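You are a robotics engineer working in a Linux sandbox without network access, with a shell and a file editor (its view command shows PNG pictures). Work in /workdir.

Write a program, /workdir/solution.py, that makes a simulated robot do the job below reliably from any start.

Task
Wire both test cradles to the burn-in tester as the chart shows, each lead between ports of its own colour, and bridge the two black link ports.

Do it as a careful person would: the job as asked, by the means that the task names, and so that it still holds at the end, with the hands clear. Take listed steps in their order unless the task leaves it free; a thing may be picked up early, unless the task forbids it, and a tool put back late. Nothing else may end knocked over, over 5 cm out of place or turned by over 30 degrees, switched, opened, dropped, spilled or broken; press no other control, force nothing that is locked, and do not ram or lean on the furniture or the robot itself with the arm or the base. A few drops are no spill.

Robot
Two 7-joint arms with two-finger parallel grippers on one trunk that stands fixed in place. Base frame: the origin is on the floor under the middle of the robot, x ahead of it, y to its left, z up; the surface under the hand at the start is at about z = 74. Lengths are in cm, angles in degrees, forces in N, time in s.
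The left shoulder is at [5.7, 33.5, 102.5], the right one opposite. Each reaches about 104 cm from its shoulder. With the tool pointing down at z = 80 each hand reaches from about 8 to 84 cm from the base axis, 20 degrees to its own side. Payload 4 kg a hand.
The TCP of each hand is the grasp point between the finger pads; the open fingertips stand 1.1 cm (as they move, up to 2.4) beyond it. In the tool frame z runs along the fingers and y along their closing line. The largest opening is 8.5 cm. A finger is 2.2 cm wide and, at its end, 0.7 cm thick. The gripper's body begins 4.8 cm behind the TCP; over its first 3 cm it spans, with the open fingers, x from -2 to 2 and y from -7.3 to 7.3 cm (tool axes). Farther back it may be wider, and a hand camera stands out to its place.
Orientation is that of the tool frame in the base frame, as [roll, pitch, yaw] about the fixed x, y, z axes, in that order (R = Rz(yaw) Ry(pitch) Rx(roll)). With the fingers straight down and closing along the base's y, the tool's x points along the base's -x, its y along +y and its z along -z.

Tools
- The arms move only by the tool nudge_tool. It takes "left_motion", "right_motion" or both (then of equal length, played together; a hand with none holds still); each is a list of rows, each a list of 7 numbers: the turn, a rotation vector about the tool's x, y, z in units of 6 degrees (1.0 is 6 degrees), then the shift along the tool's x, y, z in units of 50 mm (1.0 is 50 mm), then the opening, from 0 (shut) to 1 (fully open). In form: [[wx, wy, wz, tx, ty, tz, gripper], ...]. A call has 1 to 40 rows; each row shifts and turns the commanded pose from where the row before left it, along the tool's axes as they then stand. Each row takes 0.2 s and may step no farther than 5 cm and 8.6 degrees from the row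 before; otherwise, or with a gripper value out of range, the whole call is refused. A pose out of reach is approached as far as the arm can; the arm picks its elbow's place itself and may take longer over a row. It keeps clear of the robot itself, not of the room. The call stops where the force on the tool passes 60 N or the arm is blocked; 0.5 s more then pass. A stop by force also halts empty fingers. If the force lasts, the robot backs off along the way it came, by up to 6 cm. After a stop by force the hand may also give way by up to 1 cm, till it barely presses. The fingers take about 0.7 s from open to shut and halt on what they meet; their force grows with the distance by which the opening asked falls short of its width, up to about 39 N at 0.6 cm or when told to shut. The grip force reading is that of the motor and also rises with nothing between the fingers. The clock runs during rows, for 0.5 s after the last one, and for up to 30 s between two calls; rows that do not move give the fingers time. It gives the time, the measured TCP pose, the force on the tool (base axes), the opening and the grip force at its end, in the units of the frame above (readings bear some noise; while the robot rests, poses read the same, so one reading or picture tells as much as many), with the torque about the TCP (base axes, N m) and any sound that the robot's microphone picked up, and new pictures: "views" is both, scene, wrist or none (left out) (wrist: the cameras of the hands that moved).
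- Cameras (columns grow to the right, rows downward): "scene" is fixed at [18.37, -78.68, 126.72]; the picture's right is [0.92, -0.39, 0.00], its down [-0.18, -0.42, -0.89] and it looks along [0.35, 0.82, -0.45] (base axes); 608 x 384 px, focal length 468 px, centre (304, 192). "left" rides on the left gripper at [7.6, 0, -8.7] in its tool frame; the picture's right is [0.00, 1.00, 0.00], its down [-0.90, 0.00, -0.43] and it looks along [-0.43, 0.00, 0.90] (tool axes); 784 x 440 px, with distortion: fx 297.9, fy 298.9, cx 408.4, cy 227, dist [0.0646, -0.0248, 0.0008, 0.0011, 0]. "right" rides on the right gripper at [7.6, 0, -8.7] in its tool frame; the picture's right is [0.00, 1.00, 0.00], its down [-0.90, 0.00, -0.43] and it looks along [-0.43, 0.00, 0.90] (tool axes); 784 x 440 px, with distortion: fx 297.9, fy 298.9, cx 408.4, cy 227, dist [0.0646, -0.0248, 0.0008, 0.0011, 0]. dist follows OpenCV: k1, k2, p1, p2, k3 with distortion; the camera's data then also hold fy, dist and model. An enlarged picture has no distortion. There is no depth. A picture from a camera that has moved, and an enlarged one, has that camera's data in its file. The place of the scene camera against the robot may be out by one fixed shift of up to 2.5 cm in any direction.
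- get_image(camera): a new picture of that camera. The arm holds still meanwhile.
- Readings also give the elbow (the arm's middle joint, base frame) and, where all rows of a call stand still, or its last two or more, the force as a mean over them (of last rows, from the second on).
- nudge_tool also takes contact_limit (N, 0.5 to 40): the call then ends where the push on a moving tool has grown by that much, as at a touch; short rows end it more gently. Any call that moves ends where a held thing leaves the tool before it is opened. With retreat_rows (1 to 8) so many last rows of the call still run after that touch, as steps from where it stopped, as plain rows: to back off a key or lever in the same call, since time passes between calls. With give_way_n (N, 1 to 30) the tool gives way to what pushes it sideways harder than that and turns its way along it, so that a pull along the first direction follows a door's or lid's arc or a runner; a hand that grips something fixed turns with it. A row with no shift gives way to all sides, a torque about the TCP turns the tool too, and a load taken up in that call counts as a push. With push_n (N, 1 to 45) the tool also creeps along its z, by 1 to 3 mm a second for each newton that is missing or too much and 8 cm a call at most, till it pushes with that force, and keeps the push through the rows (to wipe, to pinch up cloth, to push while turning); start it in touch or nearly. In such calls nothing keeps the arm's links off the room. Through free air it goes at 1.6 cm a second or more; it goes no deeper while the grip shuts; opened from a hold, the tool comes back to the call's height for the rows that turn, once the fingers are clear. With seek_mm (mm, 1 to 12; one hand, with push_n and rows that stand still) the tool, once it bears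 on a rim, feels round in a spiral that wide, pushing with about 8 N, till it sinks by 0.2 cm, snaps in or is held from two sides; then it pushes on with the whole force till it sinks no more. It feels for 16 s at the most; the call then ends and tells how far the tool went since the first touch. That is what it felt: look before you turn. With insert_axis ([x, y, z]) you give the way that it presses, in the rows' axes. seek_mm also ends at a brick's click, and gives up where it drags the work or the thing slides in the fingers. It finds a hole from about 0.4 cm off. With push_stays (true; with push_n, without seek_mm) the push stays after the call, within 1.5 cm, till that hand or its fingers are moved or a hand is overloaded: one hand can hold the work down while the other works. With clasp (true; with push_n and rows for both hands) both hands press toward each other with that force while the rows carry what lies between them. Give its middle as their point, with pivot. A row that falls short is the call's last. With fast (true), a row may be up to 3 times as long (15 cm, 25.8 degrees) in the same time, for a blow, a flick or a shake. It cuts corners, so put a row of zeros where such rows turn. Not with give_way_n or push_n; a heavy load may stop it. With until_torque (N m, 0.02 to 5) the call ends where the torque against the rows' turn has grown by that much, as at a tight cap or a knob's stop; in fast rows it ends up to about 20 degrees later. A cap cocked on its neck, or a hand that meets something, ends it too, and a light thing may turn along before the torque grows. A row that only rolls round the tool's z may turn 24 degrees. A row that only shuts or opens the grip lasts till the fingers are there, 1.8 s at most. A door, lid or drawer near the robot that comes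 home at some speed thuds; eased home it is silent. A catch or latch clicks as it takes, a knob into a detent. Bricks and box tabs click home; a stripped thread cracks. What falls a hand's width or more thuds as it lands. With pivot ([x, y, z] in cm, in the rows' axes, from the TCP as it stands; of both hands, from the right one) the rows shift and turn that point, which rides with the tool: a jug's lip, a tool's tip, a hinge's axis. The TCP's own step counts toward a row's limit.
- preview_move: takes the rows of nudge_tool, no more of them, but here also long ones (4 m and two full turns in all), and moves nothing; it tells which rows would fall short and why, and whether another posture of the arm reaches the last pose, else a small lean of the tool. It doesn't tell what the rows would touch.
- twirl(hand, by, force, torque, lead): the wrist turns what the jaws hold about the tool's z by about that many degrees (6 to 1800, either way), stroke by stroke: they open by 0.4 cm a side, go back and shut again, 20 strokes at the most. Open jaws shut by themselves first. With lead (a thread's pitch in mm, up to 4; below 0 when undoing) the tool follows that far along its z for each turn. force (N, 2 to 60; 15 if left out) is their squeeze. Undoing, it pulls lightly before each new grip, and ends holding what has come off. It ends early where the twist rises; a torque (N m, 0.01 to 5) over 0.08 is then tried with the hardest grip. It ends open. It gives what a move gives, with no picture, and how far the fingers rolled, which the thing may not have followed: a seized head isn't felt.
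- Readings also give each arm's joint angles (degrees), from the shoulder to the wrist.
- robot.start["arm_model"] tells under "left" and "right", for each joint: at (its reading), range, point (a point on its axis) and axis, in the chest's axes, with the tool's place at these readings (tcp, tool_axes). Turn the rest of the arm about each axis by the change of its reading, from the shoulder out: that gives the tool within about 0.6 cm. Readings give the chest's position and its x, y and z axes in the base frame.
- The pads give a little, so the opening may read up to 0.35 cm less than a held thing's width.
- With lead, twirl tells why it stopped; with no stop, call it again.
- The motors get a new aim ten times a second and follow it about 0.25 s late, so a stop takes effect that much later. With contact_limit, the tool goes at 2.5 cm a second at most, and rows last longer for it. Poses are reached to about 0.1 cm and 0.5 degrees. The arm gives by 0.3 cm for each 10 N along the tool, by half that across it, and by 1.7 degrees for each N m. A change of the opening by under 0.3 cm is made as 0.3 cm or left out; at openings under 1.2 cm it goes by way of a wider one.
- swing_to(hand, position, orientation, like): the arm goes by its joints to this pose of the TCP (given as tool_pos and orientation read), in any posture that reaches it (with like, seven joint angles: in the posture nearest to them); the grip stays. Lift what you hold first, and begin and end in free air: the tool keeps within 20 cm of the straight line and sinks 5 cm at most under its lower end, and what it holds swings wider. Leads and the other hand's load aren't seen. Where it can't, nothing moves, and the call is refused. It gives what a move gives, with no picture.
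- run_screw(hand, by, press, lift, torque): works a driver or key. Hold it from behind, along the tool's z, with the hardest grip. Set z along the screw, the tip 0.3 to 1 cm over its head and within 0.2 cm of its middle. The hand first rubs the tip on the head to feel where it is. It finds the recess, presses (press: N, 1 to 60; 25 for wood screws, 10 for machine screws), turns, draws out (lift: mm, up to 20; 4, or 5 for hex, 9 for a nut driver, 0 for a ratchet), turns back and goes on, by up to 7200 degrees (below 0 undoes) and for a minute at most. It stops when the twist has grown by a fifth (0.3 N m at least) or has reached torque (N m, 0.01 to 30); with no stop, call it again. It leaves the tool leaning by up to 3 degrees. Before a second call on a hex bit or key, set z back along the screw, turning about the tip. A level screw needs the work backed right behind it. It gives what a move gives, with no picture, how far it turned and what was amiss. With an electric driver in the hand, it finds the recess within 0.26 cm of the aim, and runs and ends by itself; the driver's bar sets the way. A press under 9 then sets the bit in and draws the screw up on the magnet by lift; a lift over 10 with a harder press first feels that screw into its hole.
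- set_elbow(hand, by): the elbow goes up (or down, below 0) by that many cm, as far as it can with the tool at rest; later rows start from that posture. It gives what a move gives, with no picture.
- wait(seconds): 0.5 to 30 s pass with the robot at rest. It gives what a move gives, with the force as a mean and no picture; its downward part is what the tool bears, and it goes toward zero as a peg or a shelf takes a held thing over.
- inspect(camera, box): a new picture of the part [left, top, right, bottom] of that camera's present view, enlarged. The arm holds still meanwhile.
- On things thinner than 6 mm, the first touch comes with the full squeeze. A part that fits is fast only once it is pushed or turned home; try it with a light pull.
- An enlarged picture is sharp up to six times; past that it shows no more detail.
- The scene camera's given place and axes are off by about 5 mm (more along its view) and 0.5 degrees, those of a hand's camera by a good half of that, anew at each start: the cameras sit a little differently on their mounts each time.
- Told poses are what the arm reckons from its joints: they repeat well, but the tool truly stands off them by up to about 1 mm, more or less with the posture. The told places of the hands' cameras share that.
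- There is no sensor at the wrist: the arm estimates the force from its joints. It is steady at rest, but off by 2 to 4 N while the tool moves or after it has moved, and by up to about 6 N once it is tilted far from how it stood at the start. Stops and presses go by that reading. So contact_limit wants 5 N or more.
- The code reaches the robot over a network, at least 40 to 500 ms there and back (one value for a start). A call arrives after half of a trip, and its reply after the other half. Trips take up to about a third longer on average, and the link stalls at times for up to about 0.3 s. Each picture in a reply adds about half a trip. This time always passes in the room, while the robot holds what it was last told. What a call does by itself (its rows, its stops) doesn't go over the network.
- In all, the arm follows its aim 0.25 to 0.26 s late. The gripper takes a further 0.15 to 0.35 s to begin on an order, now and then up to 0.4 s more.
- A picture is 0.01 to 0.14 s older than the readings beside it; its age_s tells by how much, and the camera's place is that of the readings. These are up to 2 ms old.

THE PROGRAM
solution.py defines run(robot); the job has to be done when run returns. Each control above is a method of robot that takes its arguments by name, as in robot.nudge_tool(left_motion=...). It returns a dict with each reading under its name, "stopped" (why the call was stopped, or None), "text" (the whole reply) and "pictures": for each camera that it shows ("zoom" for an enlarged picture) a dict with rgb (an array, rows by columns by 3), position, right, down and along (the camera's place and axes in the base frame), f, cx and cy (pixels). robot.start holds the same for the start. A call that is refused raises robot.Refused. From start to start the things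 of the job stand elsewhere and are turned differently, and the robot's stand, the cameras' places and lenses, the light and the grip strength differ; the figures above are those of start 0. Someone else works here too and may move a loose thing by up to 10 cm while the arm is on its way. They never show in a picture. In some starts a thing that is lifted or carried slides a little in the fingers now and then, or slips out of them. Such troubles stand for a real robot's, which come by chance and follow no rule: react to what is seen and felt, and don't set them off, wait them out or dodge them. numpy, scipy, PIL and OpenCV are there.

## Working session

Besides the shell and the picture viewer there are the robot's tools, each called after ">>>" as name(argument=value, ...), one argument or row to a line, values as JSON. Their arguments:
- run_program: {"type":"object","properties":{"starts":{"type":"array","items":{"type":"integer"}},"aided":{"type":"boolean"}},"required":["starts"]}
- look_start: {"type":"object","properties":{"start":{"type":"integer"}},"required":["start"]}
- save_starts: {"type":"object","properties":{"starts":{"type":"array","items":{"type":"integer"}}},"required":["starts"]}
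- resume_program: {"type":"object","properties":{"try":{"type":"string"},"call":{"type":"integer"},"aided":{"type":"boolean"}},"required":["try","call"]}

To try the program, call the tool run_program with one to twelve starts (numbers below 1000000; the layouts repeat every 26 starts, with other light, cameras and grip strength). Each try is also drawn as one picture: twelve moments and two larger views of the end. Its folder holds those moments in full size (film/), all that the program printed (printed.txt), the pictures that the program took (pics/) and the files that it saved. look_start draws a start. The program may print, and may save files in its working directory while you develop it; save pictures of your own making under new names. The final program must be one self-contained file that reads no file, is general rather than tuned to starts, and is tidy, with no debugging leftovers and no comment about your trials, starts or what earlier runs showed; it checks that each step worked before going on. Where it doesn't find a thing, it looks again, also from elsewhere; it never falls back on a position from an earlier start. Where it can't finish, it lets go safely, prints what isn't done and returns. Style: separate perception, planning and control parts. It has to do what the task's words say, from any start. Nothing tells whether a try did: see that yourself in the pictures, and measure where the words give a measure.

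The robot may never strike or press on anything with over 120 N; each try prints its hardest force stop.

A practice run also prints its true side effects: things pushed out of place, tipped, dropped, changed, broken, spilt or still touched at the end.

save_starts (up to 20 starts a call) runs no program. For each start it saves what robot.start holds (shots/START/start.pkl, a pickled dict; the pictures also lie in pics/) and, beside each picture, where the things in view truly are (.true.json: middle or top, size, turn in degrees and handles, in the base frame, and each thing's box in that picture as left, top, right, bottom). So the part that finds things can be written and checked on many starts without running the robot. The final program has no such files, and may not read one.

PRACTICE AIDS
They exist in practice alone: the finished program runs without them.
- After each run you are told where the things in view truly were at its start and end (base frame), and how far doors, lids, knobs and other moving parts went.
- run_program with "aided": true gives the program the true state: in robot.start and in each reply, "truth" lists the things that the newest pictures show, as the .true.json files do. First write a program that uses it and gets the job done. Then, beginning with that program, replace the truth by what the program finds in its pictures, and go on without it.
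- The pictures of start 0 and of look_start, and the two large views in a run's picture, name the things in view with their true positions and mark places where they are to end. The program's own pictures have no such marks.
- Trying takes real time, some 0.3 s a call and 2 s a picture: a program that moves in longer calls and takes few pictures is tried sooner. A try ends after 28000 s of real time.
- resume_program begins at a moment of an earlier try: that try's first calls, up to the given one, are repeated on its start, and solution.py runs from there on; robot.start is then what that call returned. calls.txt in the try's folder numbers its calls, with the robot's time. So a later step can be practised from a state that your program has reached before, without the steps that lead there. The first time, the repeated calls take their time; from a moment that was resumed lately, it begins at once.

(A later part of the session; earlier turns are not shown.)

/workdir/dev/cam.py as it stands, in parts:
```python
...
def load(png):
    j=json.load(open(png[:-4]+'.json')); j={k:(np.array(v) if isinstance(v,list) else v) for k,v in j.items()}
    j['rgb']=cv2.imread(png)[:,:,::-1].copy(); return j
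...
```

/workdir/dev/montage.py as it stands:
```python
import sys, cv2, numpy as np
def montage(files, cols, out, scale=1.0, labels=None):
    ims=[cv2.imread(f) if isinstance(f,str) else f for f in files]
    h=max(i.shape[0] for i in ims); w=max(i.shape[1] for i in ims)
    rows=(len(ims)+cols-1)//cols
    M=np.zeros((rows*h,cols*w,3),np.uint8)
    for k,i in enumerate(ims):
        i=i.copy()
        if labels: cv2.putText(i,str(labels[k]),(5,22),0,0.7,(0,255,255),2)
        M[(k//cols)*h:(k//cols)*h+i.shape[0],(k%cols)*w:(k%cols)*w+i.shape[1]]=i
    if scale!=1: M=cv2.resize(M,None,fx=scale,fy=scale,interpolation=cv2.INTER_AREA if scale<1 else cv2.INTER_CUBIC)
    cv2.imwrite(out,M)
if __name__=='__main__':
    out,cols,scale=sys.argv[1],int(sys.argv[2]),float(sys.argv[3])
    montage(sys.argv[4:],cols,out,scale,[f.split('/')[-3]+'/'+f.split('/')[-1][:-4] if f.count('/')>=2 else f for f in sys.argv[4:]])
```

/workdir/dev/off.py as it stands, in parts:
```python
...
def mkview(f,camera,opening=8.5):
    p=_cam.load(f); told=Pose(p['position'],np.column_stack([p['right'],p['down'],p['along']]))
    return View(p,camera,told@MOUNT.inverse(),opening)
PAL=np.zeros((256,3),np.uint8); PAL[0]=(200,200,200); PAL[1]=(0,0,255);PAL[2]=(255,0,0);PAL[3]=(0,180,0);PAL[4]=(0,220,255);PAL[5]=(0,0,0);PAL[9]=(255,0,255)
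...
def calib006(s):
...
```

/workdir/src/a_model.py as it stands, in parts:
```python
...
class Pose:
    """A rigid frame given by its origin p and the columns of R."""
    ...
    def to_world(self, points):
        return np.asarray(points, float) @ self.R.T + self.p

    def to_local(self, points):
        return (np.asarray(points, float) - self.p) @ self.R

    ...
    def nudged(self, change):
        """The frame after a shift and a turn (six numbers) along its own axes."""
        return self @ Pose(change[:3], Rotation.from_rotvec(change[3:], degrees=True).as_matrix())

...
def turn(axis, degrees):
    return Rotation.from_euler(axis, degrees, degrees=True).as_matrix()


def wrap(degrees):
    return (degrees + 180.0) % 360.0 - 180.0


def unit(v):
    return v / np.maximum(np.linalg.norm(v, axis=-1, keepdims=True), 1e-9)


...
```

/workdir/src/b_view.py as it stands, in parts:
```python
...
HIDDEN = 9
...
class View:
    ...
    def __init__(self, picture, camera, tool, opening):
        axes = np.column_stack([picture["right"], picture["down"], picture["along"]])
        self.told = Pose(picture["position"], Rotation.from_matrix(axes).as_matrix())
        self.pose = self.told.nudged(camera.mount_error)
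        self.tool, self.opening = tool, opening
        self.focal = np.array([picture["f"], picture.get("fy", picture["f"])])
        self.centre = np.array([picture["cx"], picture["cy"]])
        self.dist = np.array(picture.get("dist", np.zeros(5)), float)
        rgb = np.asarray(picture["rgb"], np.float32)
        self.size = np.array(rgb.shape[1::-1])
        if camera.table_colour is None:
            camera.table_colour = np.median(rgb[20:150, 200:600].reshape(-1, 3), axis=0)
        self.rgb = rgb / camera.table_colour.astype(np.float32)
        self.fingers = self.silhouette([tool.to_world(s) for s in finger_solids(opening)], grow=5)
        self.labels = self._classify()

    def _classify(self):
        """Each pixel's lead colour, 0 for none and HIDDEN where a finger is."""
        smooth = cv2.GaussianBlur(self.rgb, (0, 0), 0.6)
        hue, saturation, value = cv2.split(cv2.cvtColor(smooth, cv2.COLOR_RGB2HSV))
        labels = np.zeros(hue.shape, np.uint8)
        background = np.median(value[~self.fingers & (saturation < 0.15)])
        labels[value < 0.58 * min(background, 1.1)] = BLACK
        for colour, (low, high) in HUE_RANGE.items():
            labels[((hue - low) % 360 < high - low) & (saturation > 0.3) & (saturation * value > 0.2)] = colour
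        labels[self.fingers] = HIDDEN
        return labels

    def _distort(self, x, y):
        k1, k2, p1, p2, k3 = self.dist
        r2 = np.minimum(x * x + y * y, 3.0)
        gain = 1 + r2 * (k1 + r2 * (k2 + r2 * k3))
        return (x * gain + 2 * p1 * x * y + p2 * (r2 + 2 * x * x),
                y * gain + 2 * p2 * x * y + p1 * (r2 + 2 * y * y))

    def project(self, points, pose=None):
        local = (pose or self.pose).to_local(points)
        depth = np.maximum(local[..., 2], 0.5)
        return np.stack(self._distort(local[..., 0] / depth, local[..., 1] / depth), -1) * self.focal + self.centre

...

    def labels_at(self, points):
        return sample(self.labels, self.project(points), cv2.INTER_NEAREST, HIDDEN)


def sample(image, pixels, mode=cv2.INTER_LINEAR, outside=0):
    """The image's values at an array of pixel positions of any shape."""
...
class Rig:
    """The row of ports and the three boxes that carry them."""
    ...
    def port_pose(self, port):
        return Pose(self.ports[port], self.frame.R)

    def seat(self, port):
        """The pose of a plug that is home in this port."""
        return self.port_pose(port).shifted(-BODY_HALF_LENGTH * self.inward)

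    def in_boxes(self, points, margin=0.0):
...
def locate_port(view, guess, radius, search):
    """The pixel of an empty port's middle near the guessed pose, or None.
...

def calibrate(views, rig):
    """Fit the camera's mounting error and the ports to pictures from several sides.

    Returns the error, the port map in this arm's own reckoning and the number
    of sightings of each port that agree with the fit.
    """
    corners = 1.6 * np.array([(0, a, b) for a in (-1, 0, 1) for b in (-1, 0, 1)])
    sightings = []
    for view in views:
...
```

View /workdir/view/m1.png

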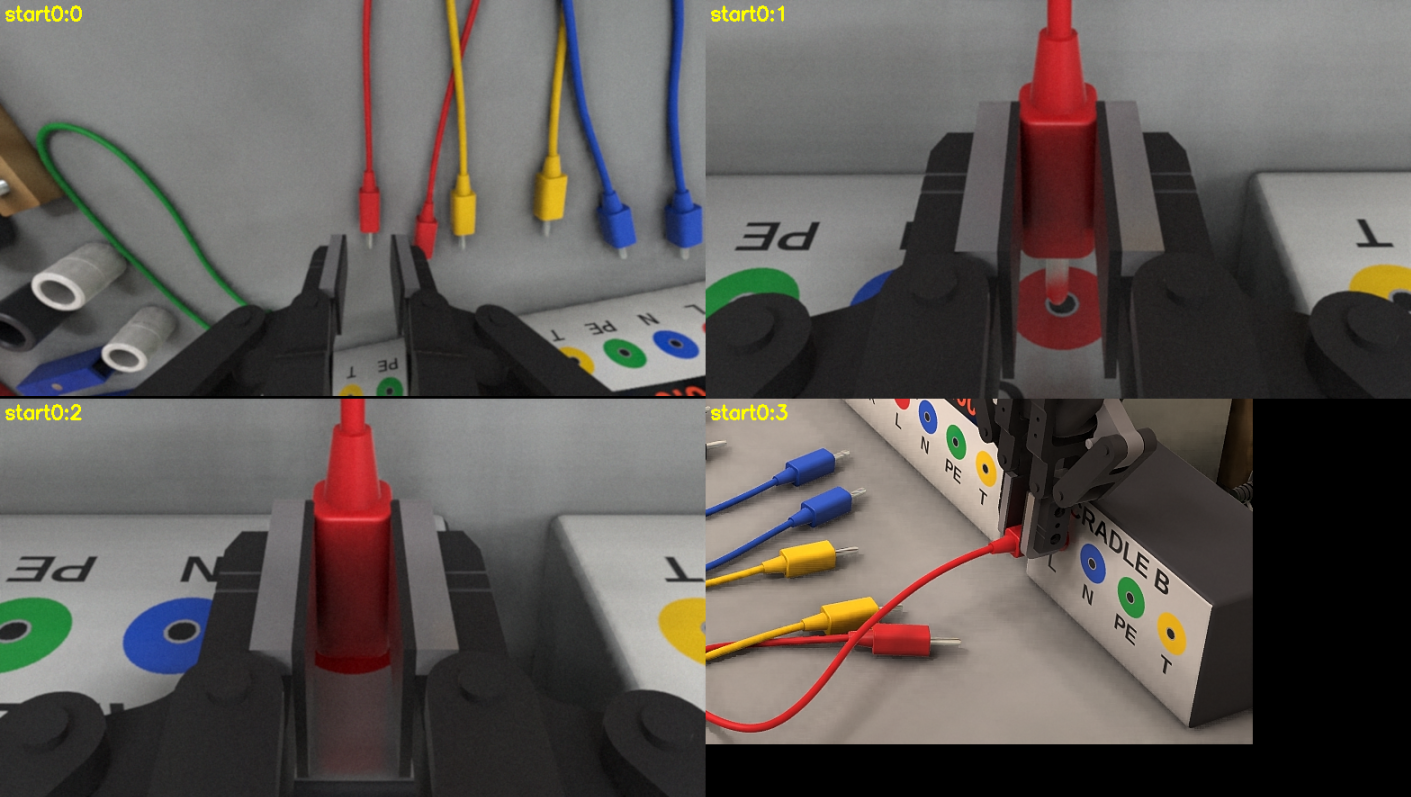

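```bash
cd /workdir; python - <<'E'
import re
s=open('src/b_view.py').read()
a=s.index('    def _classify(self):'); b=s.index('    def _distort')
s=s[:a]+'''    def _classify(self):
        """Each pixel's lead colour, 0 for none and HIDDEN where a finger is."""
        hue, saturation, value = cv2.split(self.hsv)
        labels = np.zeros(hue.shape, np.uint8)
        labels[value < 0.5 * self.brightness] = BLACK
        for colour, (low, high) in HUE_RANGE.items():
            labels[((hue - low) % 360 < high - low) & (saturation > 0.3) & (saturation * value > 0.15)] = colour
        labels[self.fingers] = HIDDEN
        return labels

    def strength(self, colour):
        """How much each pixel looks like a lead of this colour, from 0 to 1."""
        hue, saturation, value = cv2.split(self.hsv)
        if colour == BLACK:
            return np.clip((0.85 - value / self.brightness) / 0.5, 0, 1)
        off = wrap(hue - np.mean(HUE_RANGE[colour])) / 24
        chroma = saturation * value * np.exp(-off ** 4)
        return np.clip(chroma / (0.35 + 0.2 * self.brightness), 0, 1).astype(np.float32)

'''+s[b:]
s=s.replace('''        self.labels = self._classify()
''','''        self.hsv = cv2.cvtColor(cv2.GaussianBlur(self.rgb, (0, 0), 0.6), cv2.COLOR_RGB2HSV)
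        self.brightness = min(float(np.median(self.hsv[..., 2][~self.fingers & (self.hsv[..., 1] < 0.2)])), 1.1)
        self.labels = self._classify()
''')
s=s.replace('''    def labels_at(self, points):
        return sample(self.labels, self.project(points), cv2.INTER_NEAREST, HIDDEN)
''','''    def labels_at(self, points, labels=None):
        return sample(self.labels if labels is None else labels, self.project(points), cv2.INTER_NEAREST, HIDDEN)
''')
a=s.index('def calibrate(')
s=s[:a]+'''def sight_ports(view, rig, search):
    """The numbers and pixels of the empty ports that this view shows well."""
    corners = 1.6 * np.array([(0, a, b) for a in (-1, 0, 1) for b in (-1, 0, 1)])
    found = {k: locate_port(view, rig.port_pose(k), 1.25, search) for k in range(len(rig.ports))
             if (view.labels_at(rig.port_pose(k).to_world(corners)) != HIDDEN).all()
             and unit(rig.ports[k] - view.pose.p) @ rig.inward > 0.45}
    ports = [k for k in found if found[k] is not None]
    return ports, np.array([found[k] for k in ports]).reshape(-1, 2)


def calibrate(views, rig):
    """Fit the camera's mounting error and the ports to pictures from several sides.

    Returns the error, the port map in this arm's own reckoning and the number
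    of sightings of each port that agree with the fit.
    """
    frame, offsets = rig.frame, rig.frame.to_local(rig.ports)[:, 1]
    nominal = np.column_stack([np.zeros(len(offsets)), offsets, np.full(len(offsets), PORT_HEIGHT)])
    spread = np.concatenate([[0.3] * 3 + [0.4] * 3, [1, 1, 0.05, 0.1, 0.01, 1], [0.02, 0.3, 0.02] * len(offsets)])
    expected = np.zeros(len(spread))
    expected[8] = NOMINAL_TABLE - rig.table

    def ports_of(x):
        return frame.nudged(x[6:12]).to_world(nominal + x[12:].reshape(-1, 3))

    def misses(x):
        ports = ports_of(x)
        return [view.project(ports[seen], view.told.nudged(x[:6])) - pixels
                for view, (seen, pixels) in zip(views, sightings)]

    def residuals(x):
        return np.concatenate([miss.ravel() / 0.7 for miss in misses(x)] + [(x - expected) / spread])

    best = expected
    for search in (1.4, 0.6):
        sightings = [sight_ports(view, rig, search) for view in views]
        best = least_squares(residuals, best, loss="soft_l1", max_nfev=25).x
        rig = Rig(ports_of(best))
        for view in views:
            view.pose = view.told.nudged(best[:6])
    support = np.zeros(len(offsets), int)
    for (seen, _), miss in zip(sightings, misses(best)):
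        support[seen] += np.linalg.norm(miss, axis=1) < 2.5
    return best[:6], rig, support


'''
open('src/b_view.py','w').write(s)
E
cat > src/c_leads.py <<'E'
# ======================================================================
# Perception: plugs and cords
# ======================================================================

VOXEL = 0.2
LYING_SPREAD = np.array([0.6, 0.6, 0.3, 8.0, 8.0, 15.0])


@dataclass(eq=False)
class Plug:
    colour: int
    pose: Pose
    port: int = None
    partner: "Plug" = None
    cord: np.ndarray = None


@dataclass
class Scene:
    """What one survey shows: the plugs, loose or seated, and the space that leads fill."""
    plugs: list
    voxels: dict

    @property
    def loose(self):
        return [plug for plug in self.plugs if plug.port is None]

    @property
    def cords(self):
        return np.vstack(list(self.voxels.values()))


def grid_points(low, high, step):
    ticks = [np.arange(a, b, step, dtype=np.float32) for a, b in zip(low, high)]
    return np.stack(np.meshgrid(*ticks, indexing="ij"), -1).reshape(-1, 3)


def carve(views, label_maps, points):
    """Keep the points that no view shows as empty, with each view's label for them."""
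    labels = np.zeros((len(points), 0), np.uint8)
    for view, label_map in zip(views, label_maps):
        seen = view.labels_at(points, label_map)
        points, labels = points[seen > 0], np.column_stack([labels, seen])[seen > 0]
    return points, labels


def lead_voxels(views, rig, low, high):
    """The points between two corners that leads fill, by colour."""
    grown = [np.where(view.labels > 0, view.labels, cv2.dilate(view.labels, np.ones((3, 3), np.uint8)))
             for view in views]
    points, labels = carve(views, grown, grid_points(low, high, VOXEL))
    needed = np.where(rig.in_boxes(points, 0.5), 99, np.maximum(2, 0.6 * (labels != HIDDEN).sum(1)))
    return {colour: points[(labels == colour).sum(1) >= needed] for colour in COLOUR_NAME}


def find_clutter(views, rig, low, high):
    """The points filled by things that stand on the table and are neither leads nor boxes."""
    maps = []
    for view in views:
        _, saturation, value = cv2.split(cv2.GaussianBlur(view.hsv, (0, 0), 0.8))
        edges = cv2.morphologyEx(value, cv2.MORPH_GRADIENT, np.ones((3, 3), np.uint8)) > 0.09 * view.brightness
        odd = (edges | (saturation > 0.25) | (value > 1.3 * view.brightness)).astype(np.uint8)
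        odd[cv2.dilate(view.labels, np.ones((7, 7), np.uint8)) > 0] = 0
        odd = cv2.morphologyEx(odd, cv2.MORPH_CLOSE, cv2.getStructuringElement(cv2.MORPH_ELLIPSE, (17, 17)))
        odd = cv2.morphologyEx(odd, cv2.MORPH_OPEN, cv2.getStructuringElement(cv2.MORPH_ELLIPSE, (15, 15)))
        maps.append(np.where(odd > 0, 1, np.where(view.labels > 0, HIDDEN, 0)).astype(np.uint8))
    points, labels = carve(views, maps, grid_points([*low[:2], rig.table + 1.5], high, 2 * VOXEL))
    return points[((labels == 1).sum(1) >= 3) & ~rig.in_boxes(points, 2.0)]


def plug_outline(view, pose):
    """Points of the plug's frame along its outline in this view, and their outward normals."""
    hulls = []
    for solid in (PLUG_BODY, PLUG_SLEEVE):
        pixels = view.project(pose.to_world(solid)).astype(np.float32)
        order = cv2.convexHull(pixels, returnPoints=False).ravel()
        hulls.append((solid[np.append(order, order[0])], pixels[np.append(order, order[0])]))
    points, normals = [], []
    for (corners, pixels), (_, other), count in zip(hulls, hulls[::-1], (56, 24)):
        run = np.append(0, np.cumsum(np.linalg.norm(np.diff(pixels, axis=0), axis=1)))
        marks = (np.arange(count) + 0.5) * run[-1] / count
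        side = np.searchsorted(run, marks) - 1
        share = ((marks - run[side]) / (run[side + 1] - run[side]))[:, None]
        along = pixels[side + 1] - pixels[side]
        spots = corners[side] + share * (corners[side + 1] - corners[side])
        free = np.array([cv2.pointPolygonTest(other, tuple(map(float, q)), False) < 0
                         for q in pixels[side] + share * along])
        free &= (abs(spots[:, 0]) < BODY_HALF_LENGTH - 0.1) | (abs(spots[:, 1]) > CORD_RADIUS + 0.05)
        points.append(spots[free])
        normals.append(unit(along[free, ::-1] * [1, -1]))
    return np.vstack(points), np.vstack(normals)


def match_edges(view, strength, colour, pose, reach):
    """Pair the plug's outline with the edges of its colour that lie within reach.

    Returns the outline points, their normals, the edge pixels, the picture's
    scale in pixels a cm, and how many outline points were in plain view.
    """
    points, normals = plug_outline(view, pose)
    pixels = view.project(pose.to_world(points))
    scale = view.focal[0] / view.pose.to_local(pose.p)[2]
    step = max(0.5, scale / 50)
    offsets = step * np.arange(-round(reach * scale / step) - 3, round(reach * scale / step) + 4)
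    lines = pixels[:, None] + offsets[:, None] * normals[:, None]
    profile = sample(strength, lines)
    fall = np.pad(profile[:, :-4] - profile[:, 4:], ((0, 0), (2, 2)))
    peak = (fall * np.exp(-0.5 * (offsets / (reach * scale)) ** 2)).argmax(1)
    weight = np.maximum(fall, 0) ** 2 * (abs(np.arange(len(offsets)) - peak[:, None]) <= 3) + 1e-12
    edges = pixels + normals * ((weight * offsets).sum(1) / weight.sum(1))[:, None]
    inside, outside = (sample(view.labels, pixels + normals * scale * k, cv2.INTER_NEAREST, HIDDEN)
                       for k in (-0.15, 0.15))
    plain = np.isin(inside, (0, colour, BLACK)) & (outside != HIDDEN)
    good = plain & (fall[np.arange(len(fall)), peak] > 0.15)
    return points[good], normals[good], edges[good], scale, plain.sum()


def fit_plug(views, colour, guess, spread, reaches=(0.5, 0.3, 0.2)):
    """Refine a plug's pose on its outline in the views; spread says how far each axis may move.

    Returns the pose and the share of the visible outline that it explains.
    """
    strengths = [view.strength(colour) for view in views]

    def misses(x):
        pose = guess.nudged(x[:6])
        return np.concatenate([((view.project(pose.to_world(points)) - edges) * normals).sum(1) / scale + x[6]
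                               for view, (points, normals, edges, scale, _) in zip(views, matches)])

    def residuals(x):
        miss = misses(x) / 0.05
        return np.concatenate([0.5 * miss / (1 + miss ** 2) ** 0.3, x / np.append(spread, 0.02)])

    best = np.zeros(7)
    for reach in reaches:
        matches = [match_edges(view, strength, colour, guess.nudged(best[:6]), reach)
                   for view, strength in zip(views, strengths)]
        best = least_squares(residuals, best, x_scale=np.append(spread, 0.02), max_nfev=8).x
    visible = sum(match[-1] for match in matches)
    return guess.nudged(best[:6]), (abs(misses(best)) < 0.1).sum() / max(visible, 20 * len(views))


def plug_template():
    """Probe points round a lying plug, weighted up where it is and down where it is not."""
    groups = [(np.arange(-1.2, 1.3, 0.4), (-0.5, 0, 0.5), 1.0), ((-1.8, -2.2, -2.6), (0,), 0.3),
              ((1.9, 2.3), (-0.5, 0, 0.5), -0.4), ((-2.0, -2.4), (-0.8, 0.8), -0.2), ((-1, 0, 1), (-1.1, 1.1), -0.25)]
    probes = np.array([(x, y, 0, weight / len(xs) / len(ys)) for xs, ys, weight in groups for x in xs for y in ys])
    return probes[:, :3], probes[:, 3]


def find_loose_plugs(views, colour, voxels, table):
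    """The plugs of one colour that lie on the table or on other leads."""
    voxels = voxels[(voxels[:, 2] > table + 0.6) & (voxels[:, 2] < table + 2.2)]
    if len(voxels) < 50:
        return []
    origin = voxels.min(0) - [4, 4, 0]
    cells = np.round((voxels - origin) / VOXEL).astype(int)
    filled = np.zeros(cells.max(0) + [21, 21, 1], np.uint8)
    filled[tuple(cells.T)] = 1
    thick = np.argwhere(ndimage.uniform_filter(filled.astype(np.float32), (5, 5, 1)) > 0.8)
    thick = thick[thick[:, 2] % 2 == 0]
    probes, weights = plug_template()
    yaws = np.arange(-180, 180, 10)
    scores = np.zeros((len(thick), len(yaws)))
    for k, yaw in enumerate(yaws):
        spots = thick[:, None] + np.round(probes @ turn("z", yaw).T / VOXEL).astype(int)
        scores[:, k] = filled[spots[..., 0], spots[..., 1], spots[..., 2]] @ weights
    centres, merit = origin + VOXEL * thick, scores.max(1, initial=0) - 0.015 * thick[:, 2]
    plugs = []
    while len(merit) and merit.max() > 0.75:
        best = merit.argmax()
        guess = Pose(centres[best], turn("z", yaws[scores[best].argmax()]))
        pose, quality = fit_plug(views, colour, guess, LYING_SPREAD)
        found = quality > 0.55 and all(np.linalg.norm(pose.p - plug.pose.p) > 1.0 for plug in plugs)
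        if found:
            plugs.append(Plug(colour, pose))
            merit[(abs(pose.to_local(centres)[:, :2]) < [2.2, 0.9]).all(1)] = 0
        merit[(abs(guess.to_local(centres)[:, :2]) < [1.0, 0.6]).all(1)] = 0
    return plugs


def trace_cord(plug, others, voxels):
    """Follow a plug's cord from above by a beam search.

    Returns the cost of arriving at each of the other plugs, and the best path.
    """
    step, bends = 0.5, np.radians([-36, -18, -7, 0, 7, 18, 36])
    tree = cKDTree(np.unique(voxels[:, :2], axis=0))
    ends = [(other.pose.to_world([SLEEVE_END, 0, 0])[:2], unit(other.pose.R[:2, 0])) for other in others]
    paths = plug.pose.to_world([SLEEVE_END, 0, 0])[None, None, :2]
    headings, costs = np.array([np.arctan2(-plug.pose.R[1, 0], -plug.pose.R[0, 0])]), np.zeros(1)
    arrival, best_path = np.full(len(others), np.inf), None
    for count in range(1, round(1.1 * CORD_LENGTH / step)):
        parent = np.repeat(np.arange(len(costs)), len(bends))
        bend = np.tile(bends, len(costs))
        headings = headings[parent] + bend
        ways = np.column_stack([np.cos(headings), np.sin(headings)])
        tips = paths[parent, -1] + step * ways
        off_cord = np.minimum(np.maximum(tree.query(tips, distance_upper_bound=1.0)[0] - 0.15, 0), 0.5)
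        costs = costs[parent] + 2 * off_cord + 2 * bend ** 2
        order = costs.argsort()
        states = np.column_stack([tips / 0.3, headings / 0.25]).round()[order]
        keep = order[np.sort(np.unique(states, axis=0, return_index=True)[1])[:500]]
        paths = np.concatenate([paths[parent[keep]], tips[keep, None]], axis=1)
        headings, costs, ways = headings[keep], costs[keep], ways[keep]
        if count * step == 12:
            best_path = paths[0]
        if count * step > 0.6 * CORD_LENGTH:
            for k, (end, way) in enumerate(ends):
                total = costs + 3 * np.linalg.norm(paths[:, -1] - end, axis=1) + 4 * (1 - ways @ way)
                arrival[k] = min(arrival[k], total.min())
    heights = [np.median(voxels[near, 2]) if near else plug.pose.p[2]
               for near in cKDTree(voxels[:, :2]).query_ball_point(best_path, 0.3)]
    return arrival, np.column_stack([best_path, heights])


def pair_plugs(plugs, voxels):
    """Give the plugs of one colour their cords and, where the cord can be followed, their partners."""
    costs = np.full((len(plugs),) * 2, np.inf)
    for k, plug in enumerate(plugs):
        costs[k], plug.cord = trace_cord(plug, plugs, voxels)
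    costs = np.minimum(costs, costs.T)
    for a, b in sorted(itertools.combinations(range(len(plugs)), 2), key=lambda pair: costs[pair]):
        if costs[a, b] < 20 and plugs[a].partner is None and plugs[b].partner is None:
            plugs[a].partner, plugs[b].partner = plugs[b], plugs[a]


def read_scene(views, rig, low, high):
    """Find the plugs and cords between two corners of the bench."""
    voxels = lead_voxels(views, rig, low, high)
    plugs = []
    for colour, points in voxels.items():
        seated = [Plug(colour, rig.seat(port), port) for port in range(len(rig.ports))
                  if PORT_COLOUR[port] == colour
                  and (abs(rig.seat(port).to_local(points) + [0.4, 0, 0]) < [0.8, 0.5, 0.5]).all(1).sum() > 80]
        loose = [plug for plug in find_loose_plugs(views, colour, points, rig.table)]
        if seated + loose:
            pair_plugs(seated + loose, points)
        plugs += seated + loose
    return Scene(plugs, voxels)


E
cat >> dev/off.py <<'E'
def draw_scene(sc,rig,low,high,clutter=None,res=12):
    W,H=int((high[1]-low[1])*res),int((high[0]-low[0])*res); im=np.full((H,W,3),225,np.uint8)
    px=lambda P:np.column_stack([(high[1]-P[:,1])*res,(high[0]-P[:,0])*res]).astype(int)
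    P=np.vstack([np.column_stack([p,np.full(len(p),c)]) for c,p in sc.voxels.items()]); P=P[np.argsort(P[:,2])]
    if clutter is not None:
        for q in px(clutter): cv2.circle(im,tuple(q),2,(200,120,200),-1)
    for q,p in zip(px(P),P):
        k=np.clip((p[2]-rig.table-1.3)/7,0,0.6); c=PAL[int(p[3])]*(1-k)*0.85+255*k
        cv2.rectangle(im,tuple(q-1),tuple(q+1),tuple(map(int,c)),-1)
    for q in px(rig.ports): cv2.circle(im,tuple(q),3,(0,0,0),1)
    for p in sc.plugs:
        o=px(p.pose.to_world([[1.4,.65,0],[1.4,0,0],[3,0,0],[1.4,0,0],[1.4,-.65,0],[-1.4,-.65,0],[-1.4,.65,0]])); cv2.polylines(im,[o.astype(np.int32)],True,(255,0,255),1)
        if p.cord is not None: cv2.polylines(im,[px(p.cord).astype(np.int32)],False,(255,255,255),1)
        if p.partner is not None: cv2.line(im,*map(tuple,px(np.array([p.pose.p,p.partner.pose.p]))),(255,200,0),1)
    return im
E
cat > dev/t3.py <<'E'
from off import *
ims=[]
for s in map(int,sys.argv[1:]):
    C=calib006(s); T=[t for t in json.load(open(f'/workdir/shots/{s}/pics/000_left.true.json'))['things'] if 'yaw' in t]
    for h,(c,rig,sup,F) in C.items():
        t=time.time(); vs=[mkview(f,c) for f in F[7:11]]; y=rig.frame.p[1]+20*SIDE[h]; x=rig.frame.p[0]
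        low,high=np.array([x-36,y-32,rig.table+0.1]),np.array([x+8,y+32,rig.table+6.2])
        sc=read_scene(vs,rig,low,high); cl=find_clutter(vs,rig,low,high)
        E=[]
        for p in sc.plugs:
            d=[p.pose.p-np.array(q['centre'])+0.25*p.pose.R[:,0] for q in T]; k=np.argmin(np.linalg.norm(d,axis=1))
            if np.linalg.norm(d[k])<1: E.append([*d[k],p.pose.yaw-T[k]['yaw']-90,np.degrees(p.pose.R[2,0]),np.degrees(p.pose.R[2,1])])
        print(s,h,c.mount_error,'tab %.2f'%rig.table,sup.sum(),len(sc.plugs),'t%.1f'%(time.time()-t)); 
        if E: print('    err',np.mean(E,0),np.std(E,0))
        ims.append(draw_scene(sc,rig,low,high,cl))
montage(ims,2,'/workdir/view/m1.png')
E
cd dev; python t3.py 0 20 24
```

```text
0 left [-0.04  0.27  0.52 -0.12 -0.31 -0.08] tab 74.12 47 13 t11.5
    err [ 0.13 -0.01  0.28  0.41  0.07  1.54] [0.05 0.02 0.13 0.44 0.83 6.71]
0 right [ 0.04 -0.08  0.47 -0.1  -0.1   0.24] tab 74.02 45 13 t18.3
    err [0.03 0.14 0.09 0.26 0.61 6.97] [0.07 0.02 0.11 0.56 0.64 7.04]
20 left [-0.13 -0.13 -0.24 -0.05 -0.    0.  ] tab 74.01 49 13 t11.0
    err [ 0.07 -0.03  0.14 -0.34 -0.47  0.15] [0.03 0.03 0.1  0.66 0.72 6.52]
20 right [ 0.14 -0.07 -0.32  0.29  0.31  0.7 ] tab 74.16 47 14 t17.7
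    err [-0.13 -0.05  0.51 -0.14 -1.38  7.43] [0.03 0.08 0.04 0.9  1.22 9.41]
24 left [-0.09  0.08  0.13  0.05  0.21 -0.05] tab 74.00 48 13 t10.8
    err [-0.07  0.08  0.18  0.31 -0.04  1.71] [0.03 0.03 0.06 0.42 0.74 3.89]
24 right [ 0.16 -0.06  0.33  0.24 -0.48  0.28] tab 74.13 45 12 t16.2
    err [ 0.04  0.05  0.18  0.49 -0.18  8.14] [0.08 0.14 0.21 1.05 1.09 7.67]
```

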